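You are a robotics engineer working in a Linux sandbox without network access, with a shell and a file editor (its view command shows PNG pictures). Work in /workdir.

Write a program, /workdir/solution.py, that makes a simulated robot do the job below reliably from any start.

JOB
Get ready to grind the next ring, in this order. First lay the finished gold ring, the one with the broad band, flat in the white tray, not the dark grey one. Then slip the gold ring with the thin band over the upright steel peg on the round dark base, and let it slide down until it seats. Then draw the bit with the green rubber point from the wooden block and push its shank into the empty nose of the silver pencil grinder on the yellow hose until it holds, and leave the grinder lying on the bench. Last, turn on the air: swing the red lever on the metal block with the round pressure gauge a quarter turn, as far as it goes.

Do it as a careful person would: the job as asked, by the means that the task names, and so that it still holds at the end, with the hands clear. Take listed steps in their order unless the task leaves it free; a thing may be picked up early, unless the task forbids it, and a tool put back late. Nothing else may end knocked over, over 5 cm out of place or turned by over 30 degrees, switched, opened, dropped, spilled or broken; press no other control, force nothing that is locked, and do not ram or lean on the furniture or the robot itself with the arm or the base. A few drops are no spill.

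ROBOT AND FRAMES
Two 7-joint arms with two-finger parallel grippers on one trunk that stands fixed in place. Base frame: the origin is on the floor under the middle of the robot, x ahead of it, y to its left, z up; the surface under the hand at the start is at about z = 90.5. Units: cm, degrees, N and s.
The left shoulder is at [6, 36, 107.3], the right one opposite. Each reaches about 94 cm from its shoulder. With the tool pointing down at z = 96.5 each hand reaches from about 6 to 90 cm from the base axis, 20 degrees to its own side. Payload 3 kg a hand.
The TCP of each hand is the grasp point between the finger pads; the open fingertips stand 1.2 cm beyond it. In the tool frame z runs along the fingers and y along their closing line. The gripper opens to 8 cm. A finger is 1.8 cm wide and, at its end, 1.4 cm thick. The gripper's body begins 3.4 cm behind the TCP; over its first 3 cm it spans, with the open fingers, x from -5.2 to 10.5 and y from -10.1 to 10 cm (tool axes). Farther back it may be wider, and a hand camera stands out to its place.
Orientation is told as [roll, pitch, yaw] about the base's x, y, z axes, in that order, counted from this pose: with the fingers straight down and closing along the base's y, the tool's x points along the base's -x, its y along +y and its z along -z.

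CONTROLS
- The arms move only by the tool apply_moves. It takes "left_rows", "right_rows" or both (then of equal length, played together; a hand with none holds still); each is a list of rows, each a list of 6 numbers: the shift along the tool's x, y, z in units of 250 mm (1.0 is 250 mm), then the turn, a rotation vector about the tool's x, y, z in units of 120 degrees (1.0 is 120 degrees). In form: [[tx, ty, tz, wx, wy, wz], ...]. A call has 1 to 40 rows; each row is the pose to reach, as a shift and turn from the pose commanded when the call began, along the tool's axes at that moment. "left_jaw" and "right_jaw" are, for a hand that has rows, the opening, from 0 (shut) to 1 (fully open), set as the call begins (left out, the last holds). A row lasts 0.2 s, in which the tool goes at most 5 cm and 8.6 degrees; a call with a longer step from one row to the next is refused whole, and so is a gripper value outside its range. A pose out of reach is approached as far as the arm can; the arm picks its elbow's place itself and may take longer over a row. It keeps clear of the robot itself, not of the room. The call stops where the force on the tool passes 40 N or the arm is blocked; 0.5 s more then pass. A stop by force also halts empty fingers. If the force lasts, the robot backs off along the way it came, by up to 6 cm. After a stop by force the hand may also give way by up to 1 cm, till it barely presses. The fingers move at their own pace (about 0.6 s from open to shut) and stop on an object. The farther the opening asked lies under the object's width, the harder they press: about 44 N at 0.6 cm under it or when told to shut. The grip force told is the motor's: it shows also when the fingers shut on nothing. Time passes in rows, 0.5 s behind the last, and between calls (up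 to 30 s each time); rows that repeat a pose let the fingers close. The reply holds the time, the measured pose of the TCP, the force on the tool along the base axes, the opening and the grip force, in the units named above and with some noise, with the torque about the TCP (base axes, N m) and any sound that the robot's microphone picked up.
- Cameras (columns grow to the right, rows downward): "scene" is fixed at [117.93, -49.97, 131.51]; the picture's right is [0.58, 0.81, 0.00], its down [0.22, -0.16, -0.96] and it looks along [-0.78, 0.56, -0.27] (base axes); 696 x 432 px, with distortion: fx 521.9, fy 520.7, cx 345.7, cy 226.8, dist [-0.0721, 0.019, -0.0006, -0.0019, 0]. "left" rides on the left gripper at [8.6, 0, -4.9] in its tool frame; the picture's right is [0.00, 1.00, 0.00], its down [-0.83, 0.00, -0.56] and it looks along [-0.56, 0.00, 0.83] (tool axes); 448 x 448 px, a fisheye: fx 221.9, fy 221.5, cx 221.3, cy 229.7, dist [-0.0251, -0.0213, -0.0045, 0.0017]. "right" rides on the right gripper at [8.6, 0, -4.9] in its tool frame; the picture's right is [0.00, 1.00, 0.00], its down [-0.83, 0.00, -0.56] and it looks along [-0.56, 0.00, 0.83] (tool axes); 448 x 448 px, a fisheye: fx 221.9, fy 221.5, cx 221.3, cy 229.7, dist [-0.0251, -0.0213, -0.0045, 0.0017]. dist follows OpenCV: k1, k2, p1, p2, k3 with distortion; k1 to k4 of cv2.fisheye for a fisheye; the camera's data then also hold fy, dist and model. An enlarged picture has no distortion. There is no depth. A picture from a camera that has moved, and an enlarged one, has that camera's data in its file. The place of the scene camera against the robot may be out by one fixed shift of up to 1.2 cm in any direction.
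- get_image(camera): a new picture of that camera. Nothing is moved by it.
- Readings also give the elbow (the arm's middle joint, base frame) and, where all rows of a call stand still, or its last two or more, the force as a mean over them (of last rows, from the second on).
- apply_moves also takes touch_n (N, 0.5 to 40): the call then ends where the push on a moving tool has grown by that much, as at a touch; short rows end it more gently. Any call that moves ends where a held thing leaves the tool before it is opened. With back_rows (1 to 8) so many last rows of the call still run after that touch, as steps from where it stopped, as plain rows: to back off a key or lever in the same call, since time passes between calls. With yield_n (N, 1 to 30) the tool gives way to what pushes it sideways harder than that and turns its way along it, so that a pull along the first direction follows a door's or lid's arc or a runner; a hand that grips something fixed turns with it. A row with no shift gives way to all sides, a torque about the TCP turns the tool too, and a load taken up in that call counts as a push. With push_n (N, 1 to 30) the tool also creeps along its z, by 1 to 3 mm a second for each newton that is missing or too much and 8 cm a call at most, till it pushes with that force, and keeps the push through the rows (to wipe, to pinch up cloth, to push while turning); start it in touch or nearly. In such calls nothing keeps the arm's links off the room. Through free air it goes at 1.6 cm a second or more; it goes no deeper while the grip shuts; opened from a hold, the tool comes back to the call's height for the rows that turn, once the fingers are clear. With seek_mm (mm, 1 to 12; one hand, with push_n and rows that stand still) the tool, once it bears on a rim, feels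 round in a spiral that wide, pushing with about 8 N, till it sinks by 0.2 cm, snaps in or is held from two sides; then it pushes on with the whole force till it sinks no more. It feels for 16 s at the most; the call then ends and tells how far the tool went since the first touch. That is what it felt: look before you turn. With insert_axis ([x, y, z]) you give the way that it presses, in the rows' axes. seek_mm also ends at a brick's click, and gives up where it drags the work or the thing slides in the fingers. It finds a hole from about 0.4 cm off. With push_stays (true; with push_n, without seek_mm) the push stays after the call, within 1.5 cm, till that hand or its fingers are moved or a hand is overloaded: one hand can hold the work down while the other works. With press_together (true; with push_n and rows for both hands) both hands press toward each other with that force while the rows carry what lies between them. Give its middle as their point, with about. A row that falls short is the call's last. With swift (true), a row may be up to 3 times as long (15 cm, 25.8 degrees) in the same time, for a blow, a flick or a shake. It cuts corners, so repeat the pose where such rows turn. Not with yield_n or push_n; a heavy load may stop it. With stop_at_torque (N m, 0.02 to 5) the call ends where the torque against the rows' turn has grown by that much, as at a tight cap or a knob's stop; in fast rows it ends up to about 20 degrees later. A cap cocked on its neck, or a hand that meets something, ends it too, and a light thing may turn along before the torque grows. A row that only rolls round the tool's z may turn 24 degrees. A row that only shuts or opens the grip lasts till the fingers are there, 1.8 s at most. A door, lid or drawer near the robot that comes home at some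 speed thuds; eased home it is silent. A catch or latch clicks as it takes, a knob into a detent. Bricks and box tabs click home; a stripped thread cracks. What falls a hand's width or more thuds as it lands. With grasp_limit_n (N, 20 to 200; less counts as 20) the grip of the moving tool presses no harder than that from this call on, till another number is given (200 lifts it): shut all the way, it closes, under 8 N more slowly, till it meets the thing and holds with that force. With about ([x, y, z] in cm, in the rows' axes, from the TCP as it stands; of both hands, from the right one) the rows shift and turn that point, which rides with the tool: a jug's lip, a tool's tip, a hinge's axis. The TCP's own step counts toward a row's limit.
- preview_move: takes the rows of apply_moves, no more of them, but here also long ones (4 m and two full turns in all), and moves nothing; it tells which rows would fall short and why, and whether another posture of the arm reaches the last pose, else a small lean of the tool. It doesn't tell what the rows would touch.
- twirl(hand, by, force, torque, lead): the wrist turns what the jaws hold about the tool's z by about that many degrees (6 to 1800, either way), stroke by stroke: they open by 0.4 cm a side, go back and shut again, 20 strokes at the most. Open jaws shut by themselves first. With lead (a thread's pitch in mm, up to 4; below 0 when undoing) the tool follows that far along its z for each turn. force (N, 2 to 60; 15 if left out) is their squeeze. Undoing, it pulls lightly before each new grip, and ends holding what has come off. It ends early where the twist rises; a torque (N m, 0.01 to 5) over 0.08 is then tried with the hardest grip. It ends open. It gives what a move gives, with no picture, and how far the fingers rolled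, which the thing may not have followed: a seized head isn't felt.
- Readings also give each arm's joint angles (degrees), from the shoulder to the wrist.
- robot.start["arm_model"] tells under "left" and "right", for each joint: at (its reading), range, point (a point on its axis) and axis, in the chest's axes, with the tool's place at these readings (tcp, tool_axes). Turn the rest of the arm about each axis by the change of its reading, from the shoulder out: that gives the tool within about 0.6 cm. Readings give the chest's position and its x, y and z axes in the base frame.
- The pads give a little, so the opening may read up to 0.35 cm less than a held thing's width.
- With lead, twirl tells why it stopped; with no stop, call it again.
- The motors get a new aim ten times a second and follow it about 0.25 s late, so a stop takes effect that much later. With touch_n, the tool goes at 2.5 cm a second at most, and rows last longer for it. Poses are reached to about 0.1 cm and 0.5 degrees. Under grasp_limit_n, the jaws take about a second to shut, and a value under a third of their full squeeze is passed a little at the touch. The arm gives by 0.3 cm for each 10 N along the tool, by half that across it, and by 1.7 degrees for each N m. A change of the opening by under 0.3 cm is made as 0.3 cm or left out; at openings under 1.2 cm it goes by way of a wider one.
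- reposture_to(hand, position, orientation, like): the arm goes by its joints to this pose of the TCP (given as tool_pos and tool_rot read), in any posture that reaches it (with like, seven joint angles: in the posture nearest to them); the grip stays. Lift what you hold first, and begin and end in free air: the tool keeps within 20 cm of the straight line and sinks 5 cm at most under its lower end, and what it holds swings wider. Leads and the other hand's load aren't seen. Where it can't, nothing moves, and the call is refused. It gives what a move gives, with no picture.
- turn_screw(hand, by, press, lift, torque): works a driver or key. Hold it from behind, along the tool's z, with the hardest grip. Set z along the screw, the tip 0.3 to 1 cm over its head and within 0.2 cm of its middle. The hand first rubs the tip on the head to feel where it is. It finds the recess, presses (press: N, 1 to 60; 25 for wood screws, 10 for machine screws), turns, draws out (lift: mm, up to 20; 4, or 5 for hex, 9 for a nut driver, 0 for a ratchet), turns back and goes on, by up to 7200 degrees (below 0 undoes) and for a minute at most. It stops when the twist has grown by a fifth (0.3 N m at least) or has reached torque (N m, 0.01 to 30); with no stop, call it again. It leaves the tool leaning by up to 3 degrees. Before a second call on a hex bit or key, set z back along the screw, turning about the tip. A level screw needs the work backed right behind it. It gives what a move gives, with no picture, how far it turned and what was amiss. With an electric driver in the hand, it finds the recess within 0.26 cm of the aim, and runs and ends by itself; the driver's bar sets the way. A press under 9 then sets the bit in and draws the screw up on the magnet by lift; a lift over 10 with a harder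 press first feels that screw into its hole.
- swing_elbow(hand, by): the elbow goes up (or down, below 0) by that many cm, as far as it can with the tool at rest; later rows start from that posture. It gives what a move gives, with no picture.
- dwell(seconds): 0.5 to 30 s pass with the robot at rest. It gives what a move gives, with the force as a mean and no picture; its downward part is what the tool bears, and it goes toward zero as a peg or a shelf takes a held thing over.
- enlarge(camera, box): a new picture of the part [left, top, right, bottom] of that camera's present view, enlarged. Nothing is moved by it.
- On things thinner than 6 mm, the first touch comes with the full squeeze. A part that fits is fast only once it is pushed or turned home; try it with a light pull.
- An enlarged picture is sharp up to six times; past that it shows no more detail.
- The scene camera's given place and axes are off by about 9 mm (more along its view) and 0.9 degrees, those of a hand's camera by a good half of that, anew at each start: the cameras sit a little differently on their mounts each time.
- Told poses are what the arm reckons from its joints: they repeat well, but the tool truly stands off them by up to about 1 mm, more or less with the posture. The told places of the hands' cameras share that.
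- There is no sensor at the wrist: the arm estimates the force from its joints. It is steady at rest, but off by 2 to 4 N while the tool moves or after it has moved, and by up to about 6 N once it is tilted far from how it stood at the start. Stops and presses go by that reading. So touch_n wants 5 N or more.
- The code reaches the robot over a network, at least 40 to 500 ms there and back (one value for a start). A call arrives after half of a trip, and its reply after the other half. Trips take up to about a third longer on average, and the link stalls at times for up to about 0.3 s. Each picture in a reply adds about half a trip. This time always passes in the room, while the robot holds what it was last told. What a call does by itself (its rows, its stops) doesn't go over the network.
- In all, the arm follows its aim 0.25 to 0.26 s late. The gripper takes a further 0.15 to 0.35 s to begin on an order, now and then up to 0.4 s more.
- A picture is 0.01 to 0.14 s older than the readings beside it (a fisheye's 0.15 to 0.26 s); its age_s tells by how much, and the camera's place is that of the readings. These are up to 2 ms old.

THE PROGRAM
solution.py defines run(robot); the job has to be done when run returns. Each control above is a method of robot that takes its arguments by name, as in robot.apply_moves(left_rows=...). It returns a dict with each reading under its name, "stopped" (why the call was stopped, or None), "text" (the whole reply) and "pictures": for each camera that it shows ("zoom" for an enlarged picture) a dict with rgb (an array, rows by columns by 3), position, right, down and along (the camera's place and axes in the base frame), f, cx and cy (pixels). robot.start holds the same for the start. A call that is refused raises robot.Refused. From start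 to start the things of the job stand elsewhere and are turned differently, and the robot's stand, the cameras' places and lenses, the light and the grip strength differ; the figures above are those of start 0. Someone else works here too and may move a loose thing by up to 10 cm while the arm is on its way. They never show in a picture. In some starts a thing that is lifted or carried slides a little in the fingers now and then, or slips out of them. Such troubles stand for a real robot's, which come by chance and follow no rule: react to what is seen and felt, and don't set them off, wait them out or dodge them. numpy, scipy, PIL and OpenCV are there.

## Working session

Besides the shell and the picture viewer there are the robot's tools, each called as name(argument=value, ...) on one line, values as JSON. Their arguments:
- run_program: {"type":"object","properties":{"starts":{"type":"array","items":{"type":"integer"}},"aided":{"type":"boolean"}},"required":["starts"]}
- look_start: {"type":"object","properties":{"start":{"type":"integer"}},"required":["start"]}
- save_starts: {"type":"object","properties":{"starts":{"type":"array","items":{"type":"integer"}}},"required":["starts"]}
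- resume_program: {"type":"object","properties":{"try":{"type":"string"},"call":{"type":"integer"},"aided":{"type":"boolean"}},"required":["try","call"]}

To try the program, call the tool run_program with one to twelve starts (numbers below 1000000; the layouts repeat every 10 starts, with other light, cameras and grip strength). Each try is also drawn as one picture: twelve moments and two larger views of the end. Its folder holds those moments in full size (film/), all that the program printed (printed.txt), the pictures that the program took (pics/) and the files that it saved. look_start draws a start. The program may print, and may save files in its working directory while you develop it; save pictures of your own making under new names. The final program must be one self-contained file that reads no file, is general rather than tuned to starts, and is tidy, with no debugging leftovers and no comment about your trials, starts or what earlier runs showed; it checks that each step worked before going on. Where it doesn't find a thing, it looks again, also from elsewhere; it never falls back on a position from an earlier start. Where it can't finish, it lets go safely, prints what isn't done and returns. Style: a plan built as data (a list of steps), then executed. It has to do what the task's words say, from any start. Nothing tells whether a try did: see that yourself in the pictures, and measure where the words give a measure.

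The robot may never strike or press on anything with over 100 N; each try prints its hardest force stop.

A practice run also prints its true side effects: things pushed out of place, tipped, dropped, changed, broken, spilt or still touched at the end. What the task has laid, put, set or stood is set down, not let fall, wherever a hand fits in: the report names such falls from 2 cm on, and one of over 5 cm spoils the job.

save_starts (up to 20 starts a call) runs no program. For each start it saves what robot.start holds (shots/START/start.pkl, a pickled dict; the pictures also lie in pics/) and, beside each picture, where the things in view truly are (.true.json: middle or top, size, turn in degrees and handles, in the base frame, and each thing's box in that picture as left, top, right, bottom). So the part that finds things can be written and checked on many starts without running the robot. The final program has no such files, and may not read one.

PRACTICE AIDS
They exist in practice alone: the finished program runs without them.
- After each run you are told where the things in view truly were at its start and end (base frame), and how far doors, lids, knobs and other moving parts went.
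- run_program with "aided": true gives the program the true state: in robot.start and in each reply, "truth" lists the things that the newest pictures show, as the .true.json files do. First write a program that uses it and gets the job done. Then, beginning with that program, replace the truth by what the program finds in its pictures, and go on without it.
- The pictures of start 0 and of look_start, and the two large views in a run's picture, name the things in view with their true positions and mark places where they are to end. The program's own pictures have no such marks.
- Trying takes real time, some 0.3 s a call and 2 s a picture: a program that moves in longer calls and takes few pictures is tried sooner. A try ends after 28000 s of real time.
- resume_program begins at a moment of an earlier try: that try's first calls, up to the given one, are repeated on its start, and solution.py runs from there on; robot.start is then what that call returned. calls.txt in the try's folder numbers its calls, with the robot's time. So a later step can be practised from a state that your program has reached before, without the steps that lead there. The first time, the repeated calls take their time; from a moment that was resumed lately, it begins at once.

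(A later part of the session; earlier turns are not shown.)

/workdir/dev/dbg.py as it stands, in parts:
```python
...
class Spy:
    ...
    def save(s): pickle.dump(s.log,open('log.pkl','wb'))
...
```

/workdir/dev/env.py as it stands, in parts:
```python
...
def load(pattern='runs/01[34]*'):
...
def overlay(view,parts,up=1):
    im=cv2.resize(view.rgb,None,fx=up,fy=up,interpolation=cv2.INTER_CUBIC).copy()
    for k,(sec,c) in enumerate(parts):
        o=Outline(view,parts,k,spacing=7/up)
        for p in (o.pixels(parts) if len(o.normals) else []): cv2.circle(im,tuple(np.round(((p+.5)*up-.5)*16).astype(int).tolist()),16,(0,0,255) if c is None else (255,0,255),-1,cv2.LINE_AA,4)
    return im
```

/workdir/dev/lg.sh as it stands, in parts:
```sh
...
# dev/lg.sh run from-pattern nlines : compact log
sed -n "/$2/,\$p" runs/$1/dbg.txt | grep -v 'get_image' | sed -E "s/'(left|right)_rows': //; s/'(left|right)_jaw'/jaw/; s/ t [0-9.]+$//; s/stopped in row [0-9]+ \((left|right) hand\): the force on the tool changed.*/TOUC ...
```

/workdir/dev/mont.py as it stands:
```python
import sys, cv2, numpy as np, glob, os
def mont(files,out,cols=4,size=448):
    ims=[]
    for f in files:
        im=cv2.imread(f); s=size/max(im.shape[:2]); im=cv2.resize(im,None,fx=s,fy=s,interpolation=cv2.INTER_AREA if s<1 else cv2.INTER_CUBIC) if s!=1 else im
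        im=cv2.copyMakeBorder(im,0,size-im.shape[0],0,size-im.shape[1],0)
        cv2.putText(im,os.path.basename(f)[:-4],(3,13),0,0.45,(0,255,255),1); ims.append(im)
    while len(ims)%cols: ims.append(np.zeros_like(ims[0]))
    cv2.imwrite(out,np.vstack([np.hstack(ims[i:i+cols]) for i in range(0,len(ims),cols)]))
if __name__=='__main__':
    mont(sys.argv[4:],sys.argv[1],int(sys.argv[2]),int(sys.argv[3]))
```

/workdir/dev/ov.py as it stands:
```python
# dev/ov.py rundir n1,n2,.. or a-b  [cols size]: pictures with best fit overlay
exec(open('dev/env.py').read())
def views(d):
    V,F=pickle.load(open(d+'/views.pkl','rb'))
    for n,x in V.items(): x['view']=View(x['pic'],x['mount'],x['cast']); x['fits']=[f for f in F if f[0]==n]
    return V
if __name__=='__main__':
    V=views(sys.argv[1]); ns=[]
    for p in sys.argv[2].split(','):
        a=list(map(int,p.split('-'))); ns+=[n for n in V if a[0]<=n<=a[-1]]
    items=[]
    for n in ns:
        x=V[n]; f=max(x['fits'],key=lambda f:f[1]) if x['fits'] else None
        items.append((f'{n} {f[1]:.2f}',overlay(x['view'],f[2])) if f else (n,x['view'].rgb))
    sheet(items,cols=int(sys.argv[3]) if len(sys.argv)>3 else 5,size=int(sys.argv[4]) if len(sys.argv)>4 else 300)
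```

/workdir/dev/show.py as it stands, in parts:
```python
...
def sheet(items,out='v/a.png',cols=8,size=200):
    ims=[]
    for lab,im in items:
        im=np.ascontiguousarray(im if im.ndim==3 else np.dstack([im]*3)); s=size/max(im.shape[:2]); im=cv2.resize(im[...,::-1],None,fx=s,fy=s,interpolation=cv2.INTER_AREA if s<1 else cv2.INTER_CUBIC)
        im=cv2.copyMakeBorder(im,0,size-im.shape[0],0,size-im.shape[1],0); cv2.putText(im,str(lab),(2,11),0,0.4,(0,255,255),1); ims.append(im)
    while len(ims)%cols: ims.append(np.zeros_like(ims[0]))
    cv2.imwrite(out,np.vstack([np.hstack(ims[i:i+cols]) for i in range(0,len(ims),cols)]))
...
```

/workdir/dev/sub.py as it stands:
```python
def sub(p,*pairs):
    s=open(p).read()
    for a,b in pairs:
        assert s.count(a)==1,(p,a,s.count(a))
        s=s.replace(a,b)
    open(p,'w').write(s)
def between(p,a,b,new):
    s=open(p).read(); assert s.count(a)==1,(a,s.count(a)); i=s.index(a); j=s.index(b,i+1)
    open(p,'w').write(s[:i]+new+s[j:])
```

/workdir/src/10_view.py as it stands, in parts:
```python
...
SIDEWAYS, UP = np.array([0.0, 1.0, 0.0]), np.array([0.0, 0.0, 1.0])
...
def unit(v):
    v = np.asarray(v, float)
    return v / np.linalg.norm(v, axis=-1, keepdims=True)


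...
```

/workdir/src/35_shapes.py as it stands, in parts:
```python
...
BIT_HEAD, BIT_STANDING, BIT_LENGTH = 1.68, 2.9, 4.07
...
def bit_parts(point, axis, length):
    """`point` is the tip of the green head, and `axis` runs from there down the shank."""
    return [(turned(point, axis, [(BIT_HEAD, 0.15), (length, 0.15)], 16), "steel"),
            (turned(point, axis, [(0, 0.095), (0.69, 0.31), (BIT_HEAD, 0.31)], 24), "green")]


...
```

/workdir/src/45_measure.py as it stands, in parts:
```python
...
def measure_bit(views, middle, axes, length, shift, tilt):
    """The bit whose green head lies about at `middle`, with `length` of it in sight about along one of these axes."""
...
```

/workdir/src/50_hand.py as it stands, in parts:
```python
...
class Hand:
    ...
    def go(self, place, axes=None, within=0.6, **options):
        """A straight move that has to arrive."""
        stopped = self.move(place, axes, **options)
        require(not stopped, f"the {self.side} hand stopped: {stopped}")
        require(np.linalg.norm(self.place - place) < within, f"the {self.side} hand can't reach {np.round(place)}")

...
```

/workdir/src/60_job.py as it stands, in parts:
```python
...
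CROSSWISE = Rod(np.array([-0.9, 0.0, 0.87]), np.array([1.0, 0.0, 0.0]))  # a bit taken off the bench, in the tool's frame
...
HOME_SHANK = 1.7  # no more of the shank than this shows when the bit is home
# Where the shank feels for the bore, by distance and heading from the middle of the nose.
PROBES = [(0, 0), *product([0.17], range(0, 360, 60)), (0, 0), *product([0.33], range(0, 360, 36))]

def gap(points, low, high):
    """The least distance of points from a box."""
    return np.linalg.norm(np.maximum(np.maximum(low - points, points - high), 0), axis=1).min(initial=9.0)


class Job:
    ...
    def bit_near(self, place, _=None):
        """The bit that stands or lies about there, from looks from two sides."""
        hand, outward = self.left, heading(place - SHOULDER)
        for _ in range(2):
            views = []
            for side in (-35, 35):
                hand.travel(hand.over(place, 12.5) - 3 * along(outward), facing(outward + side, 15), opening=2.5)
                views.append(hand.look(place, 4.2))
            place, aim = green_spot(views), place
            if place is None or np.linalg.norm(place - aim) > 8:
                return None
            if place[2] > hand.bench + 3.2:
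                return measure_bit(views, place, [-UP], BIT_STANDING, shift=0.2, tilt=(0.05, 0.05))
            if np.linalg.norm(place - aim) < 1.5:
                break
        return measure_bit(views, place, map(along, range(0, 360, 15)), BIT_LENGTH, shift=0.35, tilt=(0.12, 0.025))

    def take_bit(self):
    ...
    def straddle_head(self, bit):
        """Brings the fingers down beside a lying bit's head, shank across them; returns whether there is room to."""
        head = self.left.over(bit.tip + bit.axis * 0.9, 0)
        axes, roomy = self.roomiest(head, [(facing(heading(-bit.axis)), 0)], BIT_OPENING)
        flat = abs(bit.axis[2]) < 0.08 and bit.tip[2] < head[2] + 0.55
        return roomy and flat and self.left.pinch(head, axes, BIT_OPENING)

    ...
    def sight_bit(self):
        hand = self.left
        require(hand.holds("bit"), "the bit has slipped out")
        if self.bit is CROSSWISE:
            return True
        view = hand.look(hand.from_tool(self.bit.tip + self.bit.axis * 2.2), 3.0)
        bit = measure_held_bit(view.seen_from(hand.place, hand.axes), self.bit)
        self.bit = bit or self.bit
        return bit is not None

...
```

```bash
cd /workdir && cat dev/env.py dev/x_rlook.py; sed -n 1,3p runs/028_start58/calls.txt; sed -n '106,113p' runs/028_start58/calls.txt | cut -c1-200; grep -n 'enlarge\|!!!' runs/028_start57/dbg.txt | sed -n '1,30p' | cut -c1-120
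```

```text
import glob,pickle,sys,time,json
for f in sorted(glob.glob('/workdir/src/[0-8]*.py')): exec(compile(open(f).read(),f,'exec'))
sys.path.insert(0,'/workdir/dev'); from show import sheet
np.set_printoptions(suppress=True,precision=2,linewidth=200)
import os
def load(pattern='runs/01[34]*'):
    out={}
    for d in sorted(glob.glob(pattern)):
        if not os.path.exists(d+'/shots.pkl'): continue
        sh=pickle.load(open(d+'/shots.pkl','rb')); s=int(d.split('start')[-1])
        cal=pickle.load(open(d+'/cal.pkl','rb')) if os.path.exists(d+'/cal.pkl') else {}
        for i,x in enumerate(sh):
            x['id']=f'{s}.{i}'; x['T']={q['name']+('.top' if 'top' in q else ''):q for q in x['truth'] or []}
            x['view']=View(x['pic'],*([cal[x['side']][0],cal[x['side']][3]] if x['side'] in cal and len(cal[x['side']])>3 else [])); x['dir']=d
        out[s]=sh
    return out
def overlay(view,parts,up=1):
    im=cv2.resize(view.rgb,None,fx=up,fy=up,interpolation=cv2.INTER_CUBIC).copy()
    for k,(sec,c) in enumerate(parts):
        o=Outline(view,parts,k,spacing=7/up)
        for p in (o.pixels(parts) if len(o.normals) else []): cv2.circle(im,tuple(np.round(((p+.5)*up-.5)*16).astype(int).tolist()),16,(0,0,255) if c is None else (255,0,255),-1,cv2.LINE_AA,4)
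    return im


def _plan(robot):
    from PIL import Image
    def pics(tag):
        Image.fromarray(robot.get_image(camera='right')['pictures']['right']['rgb']).save(f'{tag}_r.png')
        Image.fromarray(robot.enlarge(camera='right',box=[181,335,261,415])['pictures']['zoom']['rgb']).save(f'{tag}_z.png')
    pics('a')
    robot.apply_moves(left_rows=[[-0.31*1.5/25,0,-0.95*1.5/25,0,0,0]]*2); pics('b')
    robot.apply_moves(left_rows=[[-0.31*2/25,0,-0.95*2/25,0,0,0]]*2); pics('c')
def run(robot): _plan(robot)
1 1.4 s apply_moves
2 3.9 s apply_moves
3 6.8 s apply_moves
106 187.3 s apply_moves
107 191.0 s apply_moves
108 192.8 s apply_moves
109 193.1 s enlarge
110 194.6 s apply_moves
111 195.8 s apply_moves
112 196.1 s enlarge
113 197.8 s apply_moves
8:3 enlarge {'camera': 'left', 'box': [106, 85, 336, 315]}
10:5 enlarge {'camera': 'left', 'box': [106, 85, 336, 315]}
12:7 enlarge {'camera': 'left', 'box': [106, 85, 336, 315]}
14:9 enlarge {'camera': 'left', 'box': [106, 85, 336, 315]}
16:11 enlarge {'camera': 'left', 'box': [106, 85, 336, 315]}
18:13 enlarge {'camera': 'left', 'box': [106, 85, 336, 315]}
20:15 enlarge {'camera': 'left', 'box': [106, 85, 336, 315]}
25:19 enlarge {'camera': 'right', 'box': [106, 85, 336, 315]}
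27:21 enlarge {'camera': 'right', 'box': [106, 85, 336, 315]}
29:23 enlarge {'camera': 'right', 'box': [106, 85, 336, 315]}
31:25 enlarge {'camera': 'right', 'box': [106, 85, 336, 315]}
33:27 enlarge {'camera': 'right', 'box': [106, 85, 336, 315]}
35:29 enlarge {'camera': 'right', 'box': [106, 85, 336, 315]}
37:31 enlarge {'camera': 'right', 'box': [106, 85, 336, 315]}
47:39 enlarge {'camera': 'right', 'box': [143, 221, 237, 315]}
64:53 enlarge {'camera': 'left', 'box': [186, 180, 292, 286]}
66:55 enlarge {'camera': 'left', 'box': [142, 178, 248, 284]}
70:57 enlarge {'camera': 'left', 'box': [169, 216, 259, 306]}
100:77 enlarge {'camera': 'left', 'box': [186, 179, 292, 285]}
102:79 enlarge {'camera': 'left', 'box': [143, 178, 249, 284]}
105:81 enlarge {'camera': 'left', 'box': [191, 153, 283, 245]}
107:83 enlarge {'camera': 'left', 'box': [153, 153, 245, 245]}
133:97 enlarge {'camera': 'right', 'box': [122, 100, 326, 304]}
151:107 enlarge {'camera': 'left', 'box': [94, 55, 334, 295]}
161:111 enlarge {'camera': 'left', 'box': [143, 166, 287, 310]}
168:!!! the shank didn't meet the nose
178:118 enlarge {'camera': 'left', 'box': [92, 54, 334, 296]}
185:121 enlarge {'camera': 'left', 'box': [144, 167, 286, 309]}
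195:!!! the shank didn't meet the nose
205:130 enlarge {'camera': 'left', 'box': [92, 56, 332, 296]}
```

```bash
cd /workdir && python3 dev/ov.py runs/028_start58 109,112,124,128 4 380
```

```text
(no output)
```

View /workdir/v/a.png

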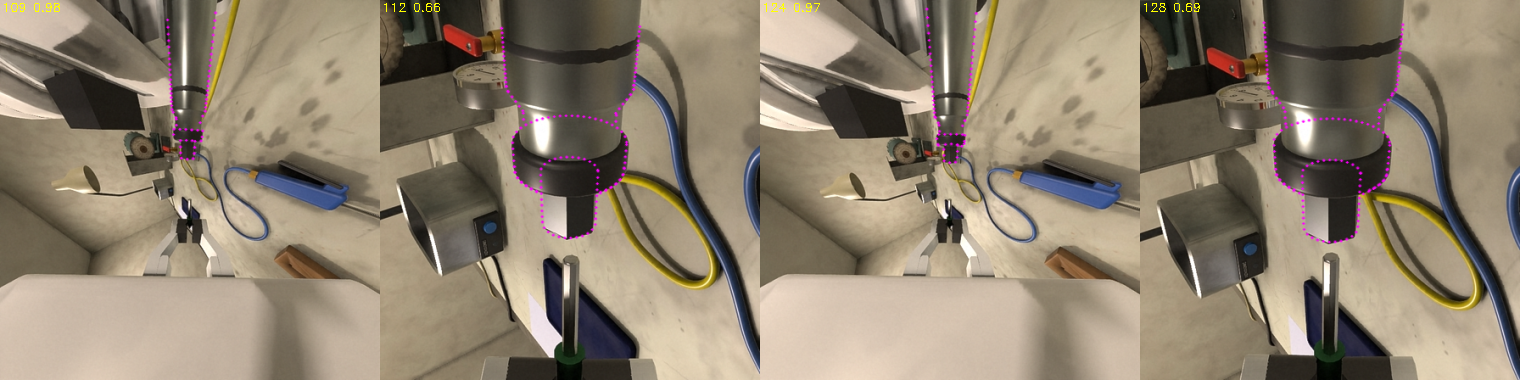

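```bash
cd /workdir && cat > solution.py <<'E'
import pickle
def run(robot):
    from PIL import Image
    out={}
    def pics(tag):
        Image.fromarray(robot.get_image(camera='right')['pictures']['right']['rgb']).save(f'{tag}_r.png')
        Image.fromarray(robot.enlarge(camera='right',box=[181,70,261,150])['pictures']['zoom']['rgb']).save(f'{tag}_z.png')
    pics('a')
    robot.apply_moves(left_rows=[[2.3/25,0,0,0,0,0]]*2); pics('b')
E
sed -n '100,110p' runs/028_start57/calls.txt
```

```text
100 184.4 s apply_moves
101 185.7 s apply_moves
102 187.3 s apply_moves
103 189.2 s apply_moves
104 192.6 s apply_moves
105 195.8 s apply_moves
106 197.7 s apply_moves
107 198.0 s enlarge
108 201.4 s apply_moves
109 202.6 s apply_moves
110 203.8 s apply_moves
```

resume_program(try="028_start58", call=108, aided=true)

```text
start 58: the program ran to its end; ended at 196 s after 5 calls; force stops 0; side effects: rubber bit tipped; grinder was pushed out of place; grinder is still touched; rubber bit is still touched; picture: runs/029_start58/film.png
truly, at the start (base frame, cm): broad cast ring middle [46.5, 13.9, 90.8], turned 70.0 degrees; white ring tray top [48.2, 33.0, 90.8], turned -158.0 degrees; rough ring middle [49.8, 2.9, 90.7], turned 125.0 degrees; steel ring peg top [36.9, 1.9, 94.4], turned 91.0 degrees; pencil air grinder middle [57.5, -10.2, 91.5], turned 80.0 degrees; red air cock middle [64.0, -33.8, 96.7], turned to 0.0 degrees (shut 0.0, open 90.0); yellow grinder hose middle [66.2, -21.8, 91.8]; knurled throttle collar middle [55.2, -10.1, 91.4], turned to 0.0 degrees (shut 0.0, open 90.0); cotton polishing mop middle [66.0, -50.6, 102.0], turned to 0.0 degrees (shut 0.0, open 360.0); blue blow gun hose middle [71.8, -9.8, 91.0]; wooden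 ring stick middle [61.8, 26.0, 91.6], turned 94.0 degrees; blow gun trigger middle [62.2, -1.3, 91.4], turned to -0.0 degrees (shut 0.0, open 14.0); blue blow gun middle [64.6, 1.5, 91.4], turned 90.0 degrees; red rouge bar middle [70.0, 19.0, 91.6], turned 100.0 degrees; white felt bob middle [76.0, 10.0, 93.5], turned 90.0 degrees; white ring tray middle [48.2, 33.0, 91.3], turned -158.0 degrees
truly, at the end (base frame, cm): broad cast ring middle [46.5, 13.9, 90.8], turned 70.0 degrees; white ring tray top [48.2, 33.0, 90.8], turned -158.0 degrees; rough ring middle [49.8, 2.9, 90.7], turned 125.0 degrees; steel ring peg top [36.9, 1.9, 94.4], turned 91.0 degrees; pencil air grinder middle [52.2, -5.7, 106.3], turned 89.0 degrees; red air cock middle [64.0, -33.8, 96.7], turned to 0.0 degrees (shut 0.0, open 90.0); green rubber point middle [63.1, -5.9, 105.9], turned 93.0 degrees; knurled throttle collar middle [49.9, -5.6, 106.2], turned to 0.0 degrees (shut 0.0, open 90.0); blue blow gun middle [64.6, 1.5, 91.4], turned 90.0 degrees; blow gun trigger middle [62.2, -1.3, 91.4], turned to -0.0 degrees (shut 0.0, open 14.0); yellow grinder hose middle [63.3, -18.5, 94.8]; blue blow gun hose middle [71.8, -9.8, 91.0]; wooden bit block middle [76.1, 7.3, 91.5], turned 91.0 degrees; white felt bob middle [76.0, 10.4, 93.5], turned 91.0 degrees; steel ring peg middle [36.9, 1.9, 94.7], turned 91.0 degrees; red rouge bar middle [70.0, 19.0, 91.6], turned 100.0 degrees
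truly, parts that move: red air cock turns from 0 (shut) to 90 (open) degrees: 0 at the start, 0 to 0 on the way, 0 at the end; knurled throttle collar turns from 0 (shut) to 90 (open) degrees: 0 at the start, 0 to 0.1 on the way, 0 at the end; cotton polishing mop turns from 0 (shut) to 360 (open) degrees: 0 at the start, 0 to 0 on the way, 0 at the end; blow gun trigger turns from 0 (shut) to 14 (open) degrees: -0 at the start, -0 to -0 on the way, -0 at the end; vice jaw slides from 0 (shut) to 80 (open) mm: -0 at the start, -0 to -0 on the way, -0 at the end; vice screw bar turns from 0 (shut) to 200 (open) degrees: -0 at the start, -0 to -0 on the way, -0 at the end; press ram slides from 0 (shut) to 42 (open) mm: 0 at the start, 0 to 0 on the way, 0 at the end; bench scale tare button slides from 0 (shut) to 2 (open) mm: -0 at the start, -0 to -0 on the way, -0 at the end
```

```bash
cd /workdir && python3 dev/mont.py v/a.png 4 400 runs/029_start58/{a_r,a_z,b_r,b_z}.png
```

```text
(no output)
```

View /workdir/v/a.png

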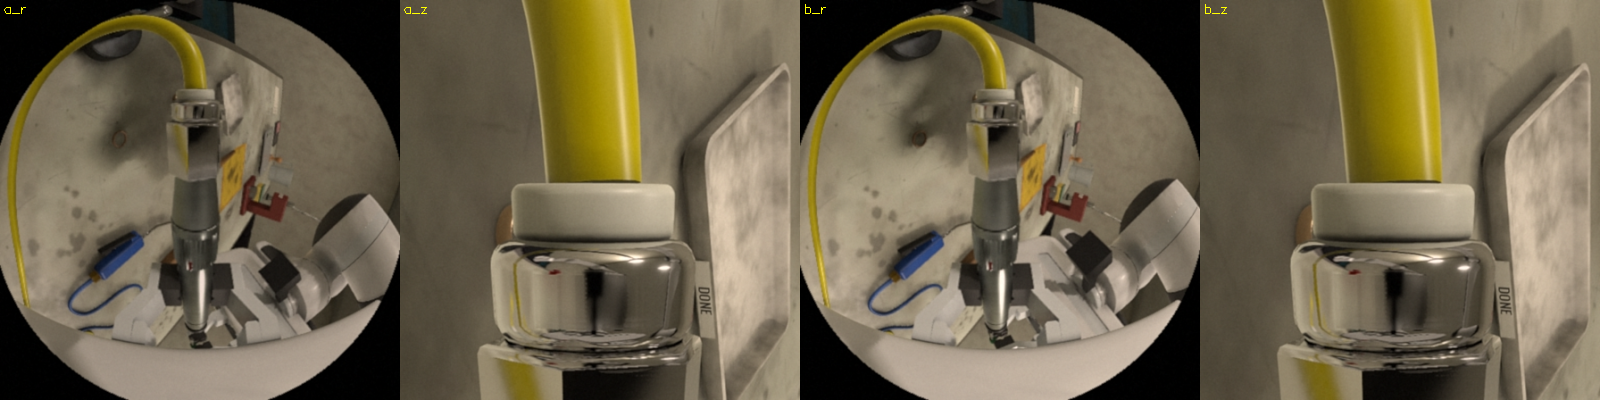

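```bash
cd /workdir && sed -n '104,170p' runs/028_start57/dbg.txt | grep -v get_image | sed -E "s/'(left|right)_rows': //; s/ t [0-9.]+$//; s/stopped in row [0-9]+ \((left|right) hand\): the force on the tool changed.*/TOUCH/; s/\{'camera': '(.)[a-z]+', 'box.*/\1/; s/( q[0-9.]+){8,}/ q../" | cut -c1-150 | head -24; grep -m1 fit_mount runs/028_start5[78]/dbg.txt; python3 dev/ov.py runs/028_start57 81,83,107,111 4 380; python3 -c "
import json,glob
print(json.load(open(glob.glob('shots/*/pics/*left.true.json')[0])))" | tr '}' '\n' | grep green
```

```text
80 L {11, 'left_jaw': 0.31} [63.87, 17.64, 103.04] [0.2, -14.9, -53.1] F[-0.7, -0.6, -1.6] w2.54  
81 enlarge l
82 L {11, 'left_jaw': 0.31} [63.96, 17.61, 102.89] [0.0, -15.0, 17.1] F[-1.4, -0.6, -1.0] w2.54  
83 enlarge l
    green_spot [66.81 16.71 90.92]
 q..    measure_bit ([66.78 17.72 90.93] [-0.01 -1.    0.04])
    search (([45.8  25.4  92.25] 0))
    search (([49.75 41.75 91.65] -78))
84 L {11, 'left_jaw': 0.2} [66.7, 16.84, 102.72] [0.4, 0.1, 89.1] F[-0.6, -0.1, 0.2] w1.64  
85 L {'touch_n': 8.0, 19} [66.77, 16.85, 94.23] [0.4, 0.1, 89.0] F[-0.7, -0.6, 0.6] w1.64  
86 L {'touch_n': 8.0, 6} [66.84, 16.84, 92.32] [0.4, 0.1, 89.1] F[-0.9, -0.9, 0.6] w1.64  
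87 L {'touch_n': 5.0, 19} [66.86, 16.78, 91.8] [-0.2, 0.1, 89.0] F[-0.8, -1.1, 1.7] w1.64 TOUCH
88 L {3, 'left_jaw': 0.0} [66.83, 16.79, 91.78] [-0.1, 0.1, 89.1] F[-0.4, -1.2, 2.0] w0.53  
      T green rubber point [66.8, 15.8, 91.5] 113
89 L {8} [66.9, 16.81, 104.7] [0.3, 0.0, 89.0] F[-0.2, -0.2, -1.1] w0.53  
      T green rubber point [66.9, 15.8, 104.5] 113
90 L {4} [66.91, 16.8, 110.73] [0.3, 0.0, 89.1] F[-0.7, -0.1, -1.2] w0.53  
      T green rubber point [66.9, 15.8, 110.5] 113
91 L {13} [51.97, 33.91, 111.92] [-0.2, 0.0, 0.1] F[0.8, -2.2, 0.4] w0.53  
      T green rubber point [50.9, 33.9, 111.7] 113
92 R {11} [54.03, -6.02, 113.96] [-0.2, 5.2, -0.2] F[0.3, -0.6, -0.8] w8.0  
      T green rubber point [51.0, 33.9, 111.7] 113
94 R {5} [66.02, -10.02, 114.07] [-0.1, -8.0, -0.1] F[1.0, -0.5, -0.6] w8.0  
      T green rubber point [51.0, 34.0, 111.7] 113
runs/028_start57/dbg.txt:    fit_mount ([ 0.22 -0.38 -0.82  0.02 -0.18  0.23] 90.45)
runs/028_start58/dbg.txt:    fit_mount ([ 0.11  0.1   0.27 -0.19  0.16  0.82] 90.53)
```

View /workdir/v/a.png

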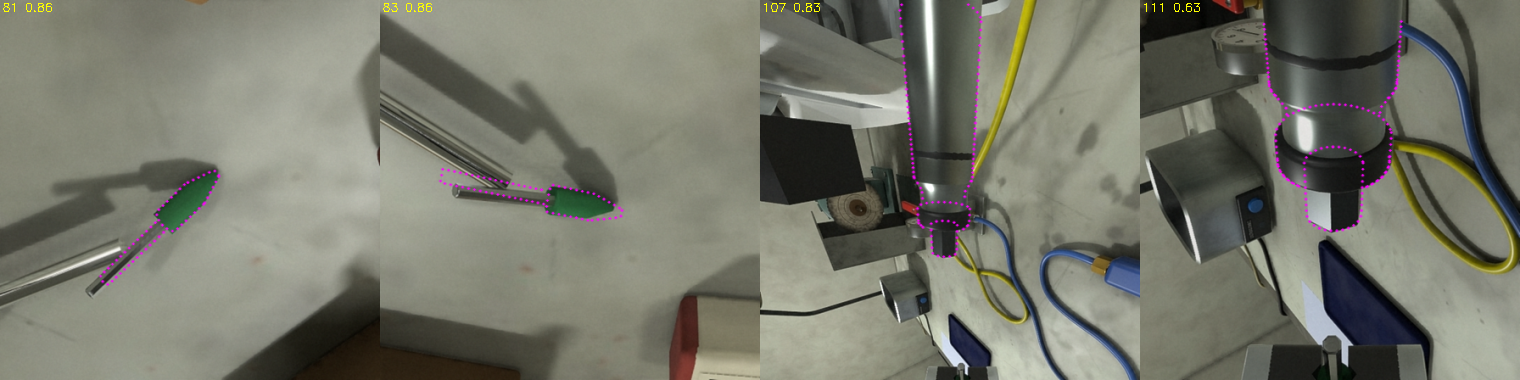

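```bash
cd /workdir && sed -n '86,175p' runs/028_start56/dbg.txt | grep -v get_image | sed -E "s/'(left|right)_rows': //; s/ t [0-9.]+$//; s/stopped in row [0-9]+ \((left|right) hand\): the force on the tool changed.*/TOUCH/; s/\{'camera': '(.)[a-z]+', 'box.*/\1/; s/( q[0-9.]+){8,}/ q../" | cut -c1-130 | head -60; python3 dev/ov.py runs/028_start56 78-88 4 380
```

```text
DROP [ 68.75   9.38 103.21]
67 L {13} [48.11, 49.95, 114.24] [0.1, 10.1, 0.0] F[-0.8, -0.7, 2.0] w1.85  
69 L {7} [47.97, 26.0, 113.92] [0.2, 10.2, -0.1] F[-1.3, -0.8, 1.5] w1.85  
71 L {7} [48.0, 4.03, 114.12] [-0.2, 10.0, 0.0] F[-1.8, 0.0, 1.2] w1.85  
73 L {8} [72.03, 14.12, 113.99] [0.2, -4.9, 0.1] F[-0.6, -1.2, 0.4] w1.85  
75 L {9} [68.03, 41.94, 113.99] [-0.2, -5.2, -0.1] F[-0.6, 0.0, 1.2] w1.85  
    search ()
    search (([71.38 11.18 90.77] 0))
77 L {9, 'left_jaw': 0.31} [68.55, 12.19, 102.92] [0.0, -15.1, -55.7] F[-1.4, -0.3, 1.8] w2.55  
78 enlarge l
79 L {11, 'left_jaw': 0.31} [68.65, 12.24, 102.94] [0.2, -15.1, 14.1] F[-1.1, 0.7, 1.2] w2.55  
80 enlarge l
    green_spot [71.39 11.26 90.88]
 q..    measure_bit ([71.73 12.17 90.89] [-0.36 -0.93 -0.02])
    search (([44.6   5.2  92.27] 0))
    search (([43.75 34.25 91.67] -6))
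81 L {9, 'left_jaw': 0.2} [71.38, 11.33, 102.81] [0.2, 0.4, 68.9] F[-0.9, -1.1, 0.6] w1.64  
82 L {'touch_n': 8.0, 19} [71.46, 11.34, 94.18] [0.2, 0.4, 68.8] F[-1.3, 0.0, 1.6] w1.64  
83 L {'touch_n': 8.0, 6} [71.46, 11.45, 92.6] [0.2, 0.3, 68.8] F[-1.4, 2.2, 6.3] w1.64  
      T pencil air grinder [62.5, -5.4, 91.6] 87
84 L {'touch_n': 5.0, 22} [71.49, 11.39, 92.66] [0.3, 0.4, 68.8] F[-1.3, -0.1, 3.7] w1.64 TOUCH
      T pencil air grinder [62.5, -5.4, 91.5] 88
    search (([57.75 13.5  90.47] 0))
    search (([44.6   5.2  92.27] 0))
    search (([43.75 34.25 91.67] -6))
85 L {7} [71.3, 11.35, 102.7] [0.2, 0.4, 68.8] F[-0.7, -1.1, -0.4] w1.64  
      T pencil air grinder [62.5, -5.3, 91.4] 89
86 L {2, 'left_jaw': 0.2} [71.38, 11.23, 102.74] [0.1, -0.1, 68.8] F[-0.5, -0.6, 0.5] w1.64  
87 L {'touch_n': 8.0, 19} [71.42, 11.2, 94.2] [0.1, -0.1, 68.8] F[-1.7, 0.0, 2.0] w1.64  
88 L {'touch_n': 8.0, 6} [71.47, 11.27, 92.62] [0.1, -0.1, 68.8] F[-2.0, 1.5, 6.5] w1.64  
      T pencil air grinder [62.5, -5.5, 91.5] 87
89 L {'touch_n': 5.0, 22} [71.48, 11.26, 92.67] [0.2, -0.1, 68.8] F[-1.1, 0.4, 3.7] w1.64 TOUCH
      T pencil air grinder [62.5, -5.5, 91.5] 88
    search (([44.6   5.2  92.27] 0))
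    search (([43.75 34.25 91.67] -6))
90 L {7} [71.3, 11.24, 102.73] [0.0, -0.1, 69.3] F[-0.8, -0.2, 0.1] w1.64  
      T pencil air grinder [62.5, -5.4, 91.4] 89
91 L {2, 'left_jaw': 0.2} [70.51, 9.0, 102.77] [0.0, -0.2, 68.8] F[-0.5, 1.1, 0.6] w1.64  
92 L {'touch_n': 8.0, 19} [70.51, 8.99, 94.13] [0.0, -0.2, 68.8] F[-0.3, -1.0, 2.3] w1.64  
93 L {'touch_n': 8.0, 6} [70.58, 8.99, 92.91] [0.0, -0.1, 68.8] F[-0.8, 0.2, 3.6] w1.64 TOUCH
    search (([44.6   5.2  92.27] 0))
    search (([43.75 34.25 91.67] -6))
94 L {6} [70.57, 9.02, 102.72] [0.0, -0.1, 68.8] F[-1.0, -0.7, 0.5] w1.64  
95 L {2, 'left_jaw': 0.2} [70.92, 10.07, 102.78] [0.0, -0.1, 68.8] F[-1.1, -0.7, 0.8] w1.64  
96 L {'touch_n': 8.0, 19} [70.96, 10.06, 94.18] [0.0, -0.1, 68.8] F[-0.1, -0.5, 2.1] w1.64  
97 L {'touch_n': 8.0, 6} [71.03, 10.13, 92.85] [0.0, -0.1, 68.8] F[-0.7, -0.1, 4.4] w1.64 TOUCH
      T pencil air grinder [62.5, -5.4, 91.5] 89
    search (([44.6   5.2  92.27] 0))
    search (([43.75 34.25 91.67] -6))
98 L {6} [70.98, 10.19, 102.67] [0.0, -0.1, 68.8] F[-1.3, 0.5, -0.1] w1.64  
      T pencil air grinder [62.5, -5.4, 91.4] 89
99 L {13, 'left_jaw': 0.61} [71.02, 10.21, 102.77] [0.1, -0.1, -21.2] F[-2.2, -0.3, 0.4] w4.84  
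100 L {'touch_n': 8.0, 19} [71.02, 10.27, 94.12] [0.1, -0.1, -21.1] F[-0.8, 0.3, 2.7] w4.84  
101 L {'touch_n': 8.0, 6} [71.01, 10.23, 93.51] [0.0, -0.1, -21.1] F[-0.4, 1.5, 1.8] w4.84 TOUCH
    search (([44.6   5.2  92.27] 0))
    search (([43.75 34.25 91.67] -6))
102 L {6} [70.94, 10.26, 102.71] [0.1, -0.1, -21.1] F[-1.4, -0.2, -0.4] w4.84  
103 L {2, 'left_jaw': 0.61} [70.55, 10.5, 102.83] [0.1, -0.1, -21.1] F[-0.2, -1.2, 0.4] w4.84  
104 L {'touch_n': 8.0, 19} [70.4, 10.4, 94.16] [0.1, -0.1, -21.1] F[-0.4, -1.1, 2.5] w4.84  
105 L {'touch_n': 8.0, 6} [70.49, 10.46, 93.5] [0.1, -0.1, -21.1] F[-0.9, -1.2, 1.4] w4.84 TOUCH
```

View /workdir/v/a.png

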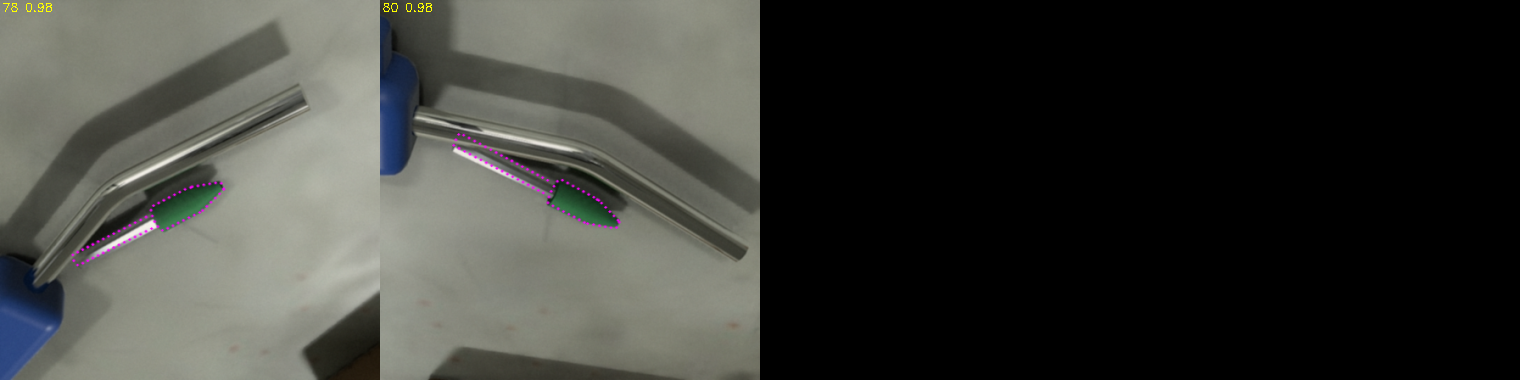

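```bash
cd /workdir && cp -r src dev/old/src_b028 && cat > dev/t_tilt.py <<'E'
exec(open('dev/ov.py').read().split("if __name__")[0])
import re
items=[]
for d in sorted(glob.glob(sys.argv[1])):
    if not os.path.exists(d+'/views.pkl'): continue
    L=open(d+'/dbg.txt').read().split('\n'); V=None
    for i,l in enumerate(L):
        if 'measure_bit' in l and 'green_spot' in L[i-1] and l.count(' q')>=1:
            p=np.array(re.findall(r'-?\d+\.?\d*',L[i-1].split('green_spot')[1]),float)
            if len(p)<3 or p[2]>93.6: continue
            ns=[int(x.split()[0]) for x in L[max(i-12,0):i] if ' enlarge' in x][-2:]
            V=V or views(d); vs=[V[n]['view'] for n in ns]
            Q=[]; f0=fit_outline
            def fit_outline(*a):
                r=f0(*a); Q.append(round(r[1],2)); return r
            bit=measure_bit(vs,p,map(along,range(0,360,15)),BIT_LENGTH,shift=0.35,tilt=(0.12,0.025)); q0=max(Q); Q.clear()
            b2=bit and measure_bit(vs,p,[unit(bit.axis+UP*r) for r in (0,.2,-.2,.4,-.4)],BIT_LENGTH,shift=0.2,tilt=(0.1,0.06))
            fit_outline=f0
            print(d[5:],ns,q0,bit and np.r_[bit.tip,bit.axis],Q,b2 and np.r_[b2.tip,b2.axis],flush=True)
            if b2: items.append((d[5:]+f' {ns[1]}',overlay(vs[1],bit_parts(*b2,BIT_LENGTH))))
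            if '56' in d: break
sheet(items[:24],cols=8,size=200)
E
python3 dev/t_tilt.py 'runs/02[5-8]*'
```

```text
027_start54 [81, 83] 1.0 [78.08  4.19 90.79  0.28 -0.96 -0.05] [0.99] [78.07  4.19 90.8   0.28 -0.96 -0.05]
027_start54 [105, 107] 0.91 [50.89  5.04 90.87  0.    1.   -0.02] [0.89, 0.89, 0.89, 0.9, 0.89] [50.94  5.03 90.81 -0.05  1.    0.05]
027_start54 [127, 129] 0.78 [38.07 31.55 90.66 -0.86  0.52  0.01] [0.77, 0.71, 0.8, 0.63, 0.69] [38.11 31.54 90.64 -0.86  0.51 -0.02]
027_start54 [145, 147] 0.93 [54.27 25.93 90.97 -0.44 -0.9   0.01] [0.92, 0.92, 0.92, 0.92, 0.92] [54.27 25.94 90.98 -0.44 -0.9   0.01]
027_start54 [169, 171] 1.0 [53.28 22.19 90.84  0.45  0.89  0.  ] [1.0] [53.29 22.19 90.83  0.44  0.9   0.03]
027_start54 [194, 196] 0.98 [58.06 32.98 90.82 -0.37 -0.93  0.  ] [0.99] [58.05 32.99 90.8  -0.36 -0.93  0.04]
027_start54 [222, 224] 1.0 [50.5   5.34 90.74 -0.18 -0.98  0.01] [1.0] [50.49  5.35 90.75 -0.17 -0.98  0.  ]
027_start54 [238, 240] 0.98 [52.81 21.05 90.82  0.02  1.   -0.01] [0.98] [52.84 21.05 90.81  0.01  1.   -0.03]
028_start54 [83, 85] 0.98 [72.91 10.94 90.8   0.55 -0.84  0.01] [0.98] [72.9  10.95 90.8   0.55 -0.84  0.01]
028_start54 [113, 115] 0.99 [65.35 12.44 90.81  0.84 -0.55  0.  ] [1.0] [65.36 12.44 90.81  0.84 -0.55  0.01]
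028_start54 [128, 130] 0.96 [51.38  6.94 90.8   0.01  1.   -0.04] [0.94, 0.95, 0.95, 0.94, 0.9] [51.38  6.94 90.8   0.    1.   -0.03]
028_start54 [179, 181] 0.99 [40.79 53.3  90.85  0.59  0.8   0.  ] [1.0] [40.79 53.3  90.85  0.6   0.8  -0.  ]
028_start54 [194, 196] 0.97 [52.61 24.98 90.76  0.02  1.   -0.05] [0.97, 0.97] [52.62 24.98 90.75  0.02  1.   -0.04]
028_start56 [78, 80] 0.98 [71.72 12.16 90.89 -0.36 -0.93 -0.02] [0.96, 0.95, 0.98] [71.63 12.18 90.98 -0.23 -0.96 -0.13]
028_start57 [81, 83] 0.85 [66.79 17.72 90.92 -0.01 -1.    0.04] [0.87, 0.96, 0.85, 0.98] [67.02 17.54 90.53 -0.24 -0.87  0.42]
028_start58 [83, 85] 0.97 [70.08 13.56 90.84 -0.11 -0.99  0.01] [0.98] [70.08 13.56 90.85 -0.1  -1.   -0.01]
028_start60 [80, 82] 0.88 [67.19 10.05 90.72 -0.13 -0.99 -0.07] [0.9, 0.89, 0.88, 0.86, 0.88] [67.16 10.04 90.78 -0.1  -0.99 -0.1 ]
028_start62 [78, 80] 0.98 [70.32  1.55 90.89  0.19  0.98 -0.01] [0.97, 0.97, 0.98] [70.32  1.56 90.88  0.18  0.98  0.  ]
028_start62 [110, 112] 0.95 [58.15 13.01 90.76 -0.03  1.    0.01] [0.95, 0.96, 0.95, 0.88, 0.88] [58.16 13.01 90.75 -0.04  1.    0.02]
```

```bash
cd /workdir && cat > /tmp/ed.py <<'E'
exec(open('dev/sub.py').read())
J='src/60_job.py'
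sub(J,
('''        return measure_bit(views, place, map(along, range(0, 360, 15)), BIT_LENGTH, shift=0.35, tilt=(0.12, 0.025))
''','''        flat = measure_bit(views, place, map(along, range(0, 360, 15)), BIT_LENGTH, shift=0.35, tilt=(0.12, 0.025))
        slopes = [unit(flat.axis + UP * rise) for rise in (0, 0.2, -0.2, 0.4, -0.4)] if flat else []
        return measure_bit(views, place, slopes, BIT_LENGTH, shift=0.2, tilt=(0.1, 0.045))
'''),
('flat = abs(bit.axis[2]) < 0.08 and','flat = abs(bit.axis[2]) < 0.11 and'),
('''        if self.bit is CROSSWISE:
            return True
''',''),
('''        if self.bit is CROSSWISE:
            right.go(''','''        if self.bit.axis @ CROSSWISE.axis > 0.85:
            right.go('''),
)
between(J,"# Where the shank feels for the bore","def gap(",'''# Where the shank feels for the bore: off the nose's middle along the pads, where a bit can slide, and across them.
PROBES = sorted(((0.2 * column + 0.1 * row, 0.17 * row) for column, row in product(range(-3, 4), (0, -1, 1))),
                key=lambda offset: np.hypot(offset[0], 1.6 * offset[1]))


''')
E
cat dev/sub.py; python3 /tmp/ed.py; grep -n -A8 'Where the shank feels' src/60_job.py
```

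```text
def sub(p,*pairs):
    s=open(p).read()
    for a,b in pairs:
        assert s.count(a)==1,(p,a,s.count(a))
        s=s.replace(a,b)
    open(p,'w').write(s)
def between(p,a,b,new):
    s=open(p).read(); assert s.count(a)==1,(a,s.count(a)); i=s.index(a); j=s.index(b,i+1)
    open(p,'w').write(s[:i]+new+s[j:])
10:# Where the shank feels for the bore: off the nose's middle along the pads, where a bit can slide, and across them.
11-PROBES = sorted(((0.2 * column + 0.1 * row, 0.17 * row) for column, row in product(range(-3, 4), (0, -1, 1))),
12-                key=lambda offset: np.hypot(offset[0], 1.6 * offset[1]))
13-
14-
15-def gap(points, low, high):
16-    """The least distance of points from a box."""
17-    return np.linalg.norm(np.maximum(np.maximum(low - points, points - high), 0), axis=1).min(initial=9.0)
18-
```

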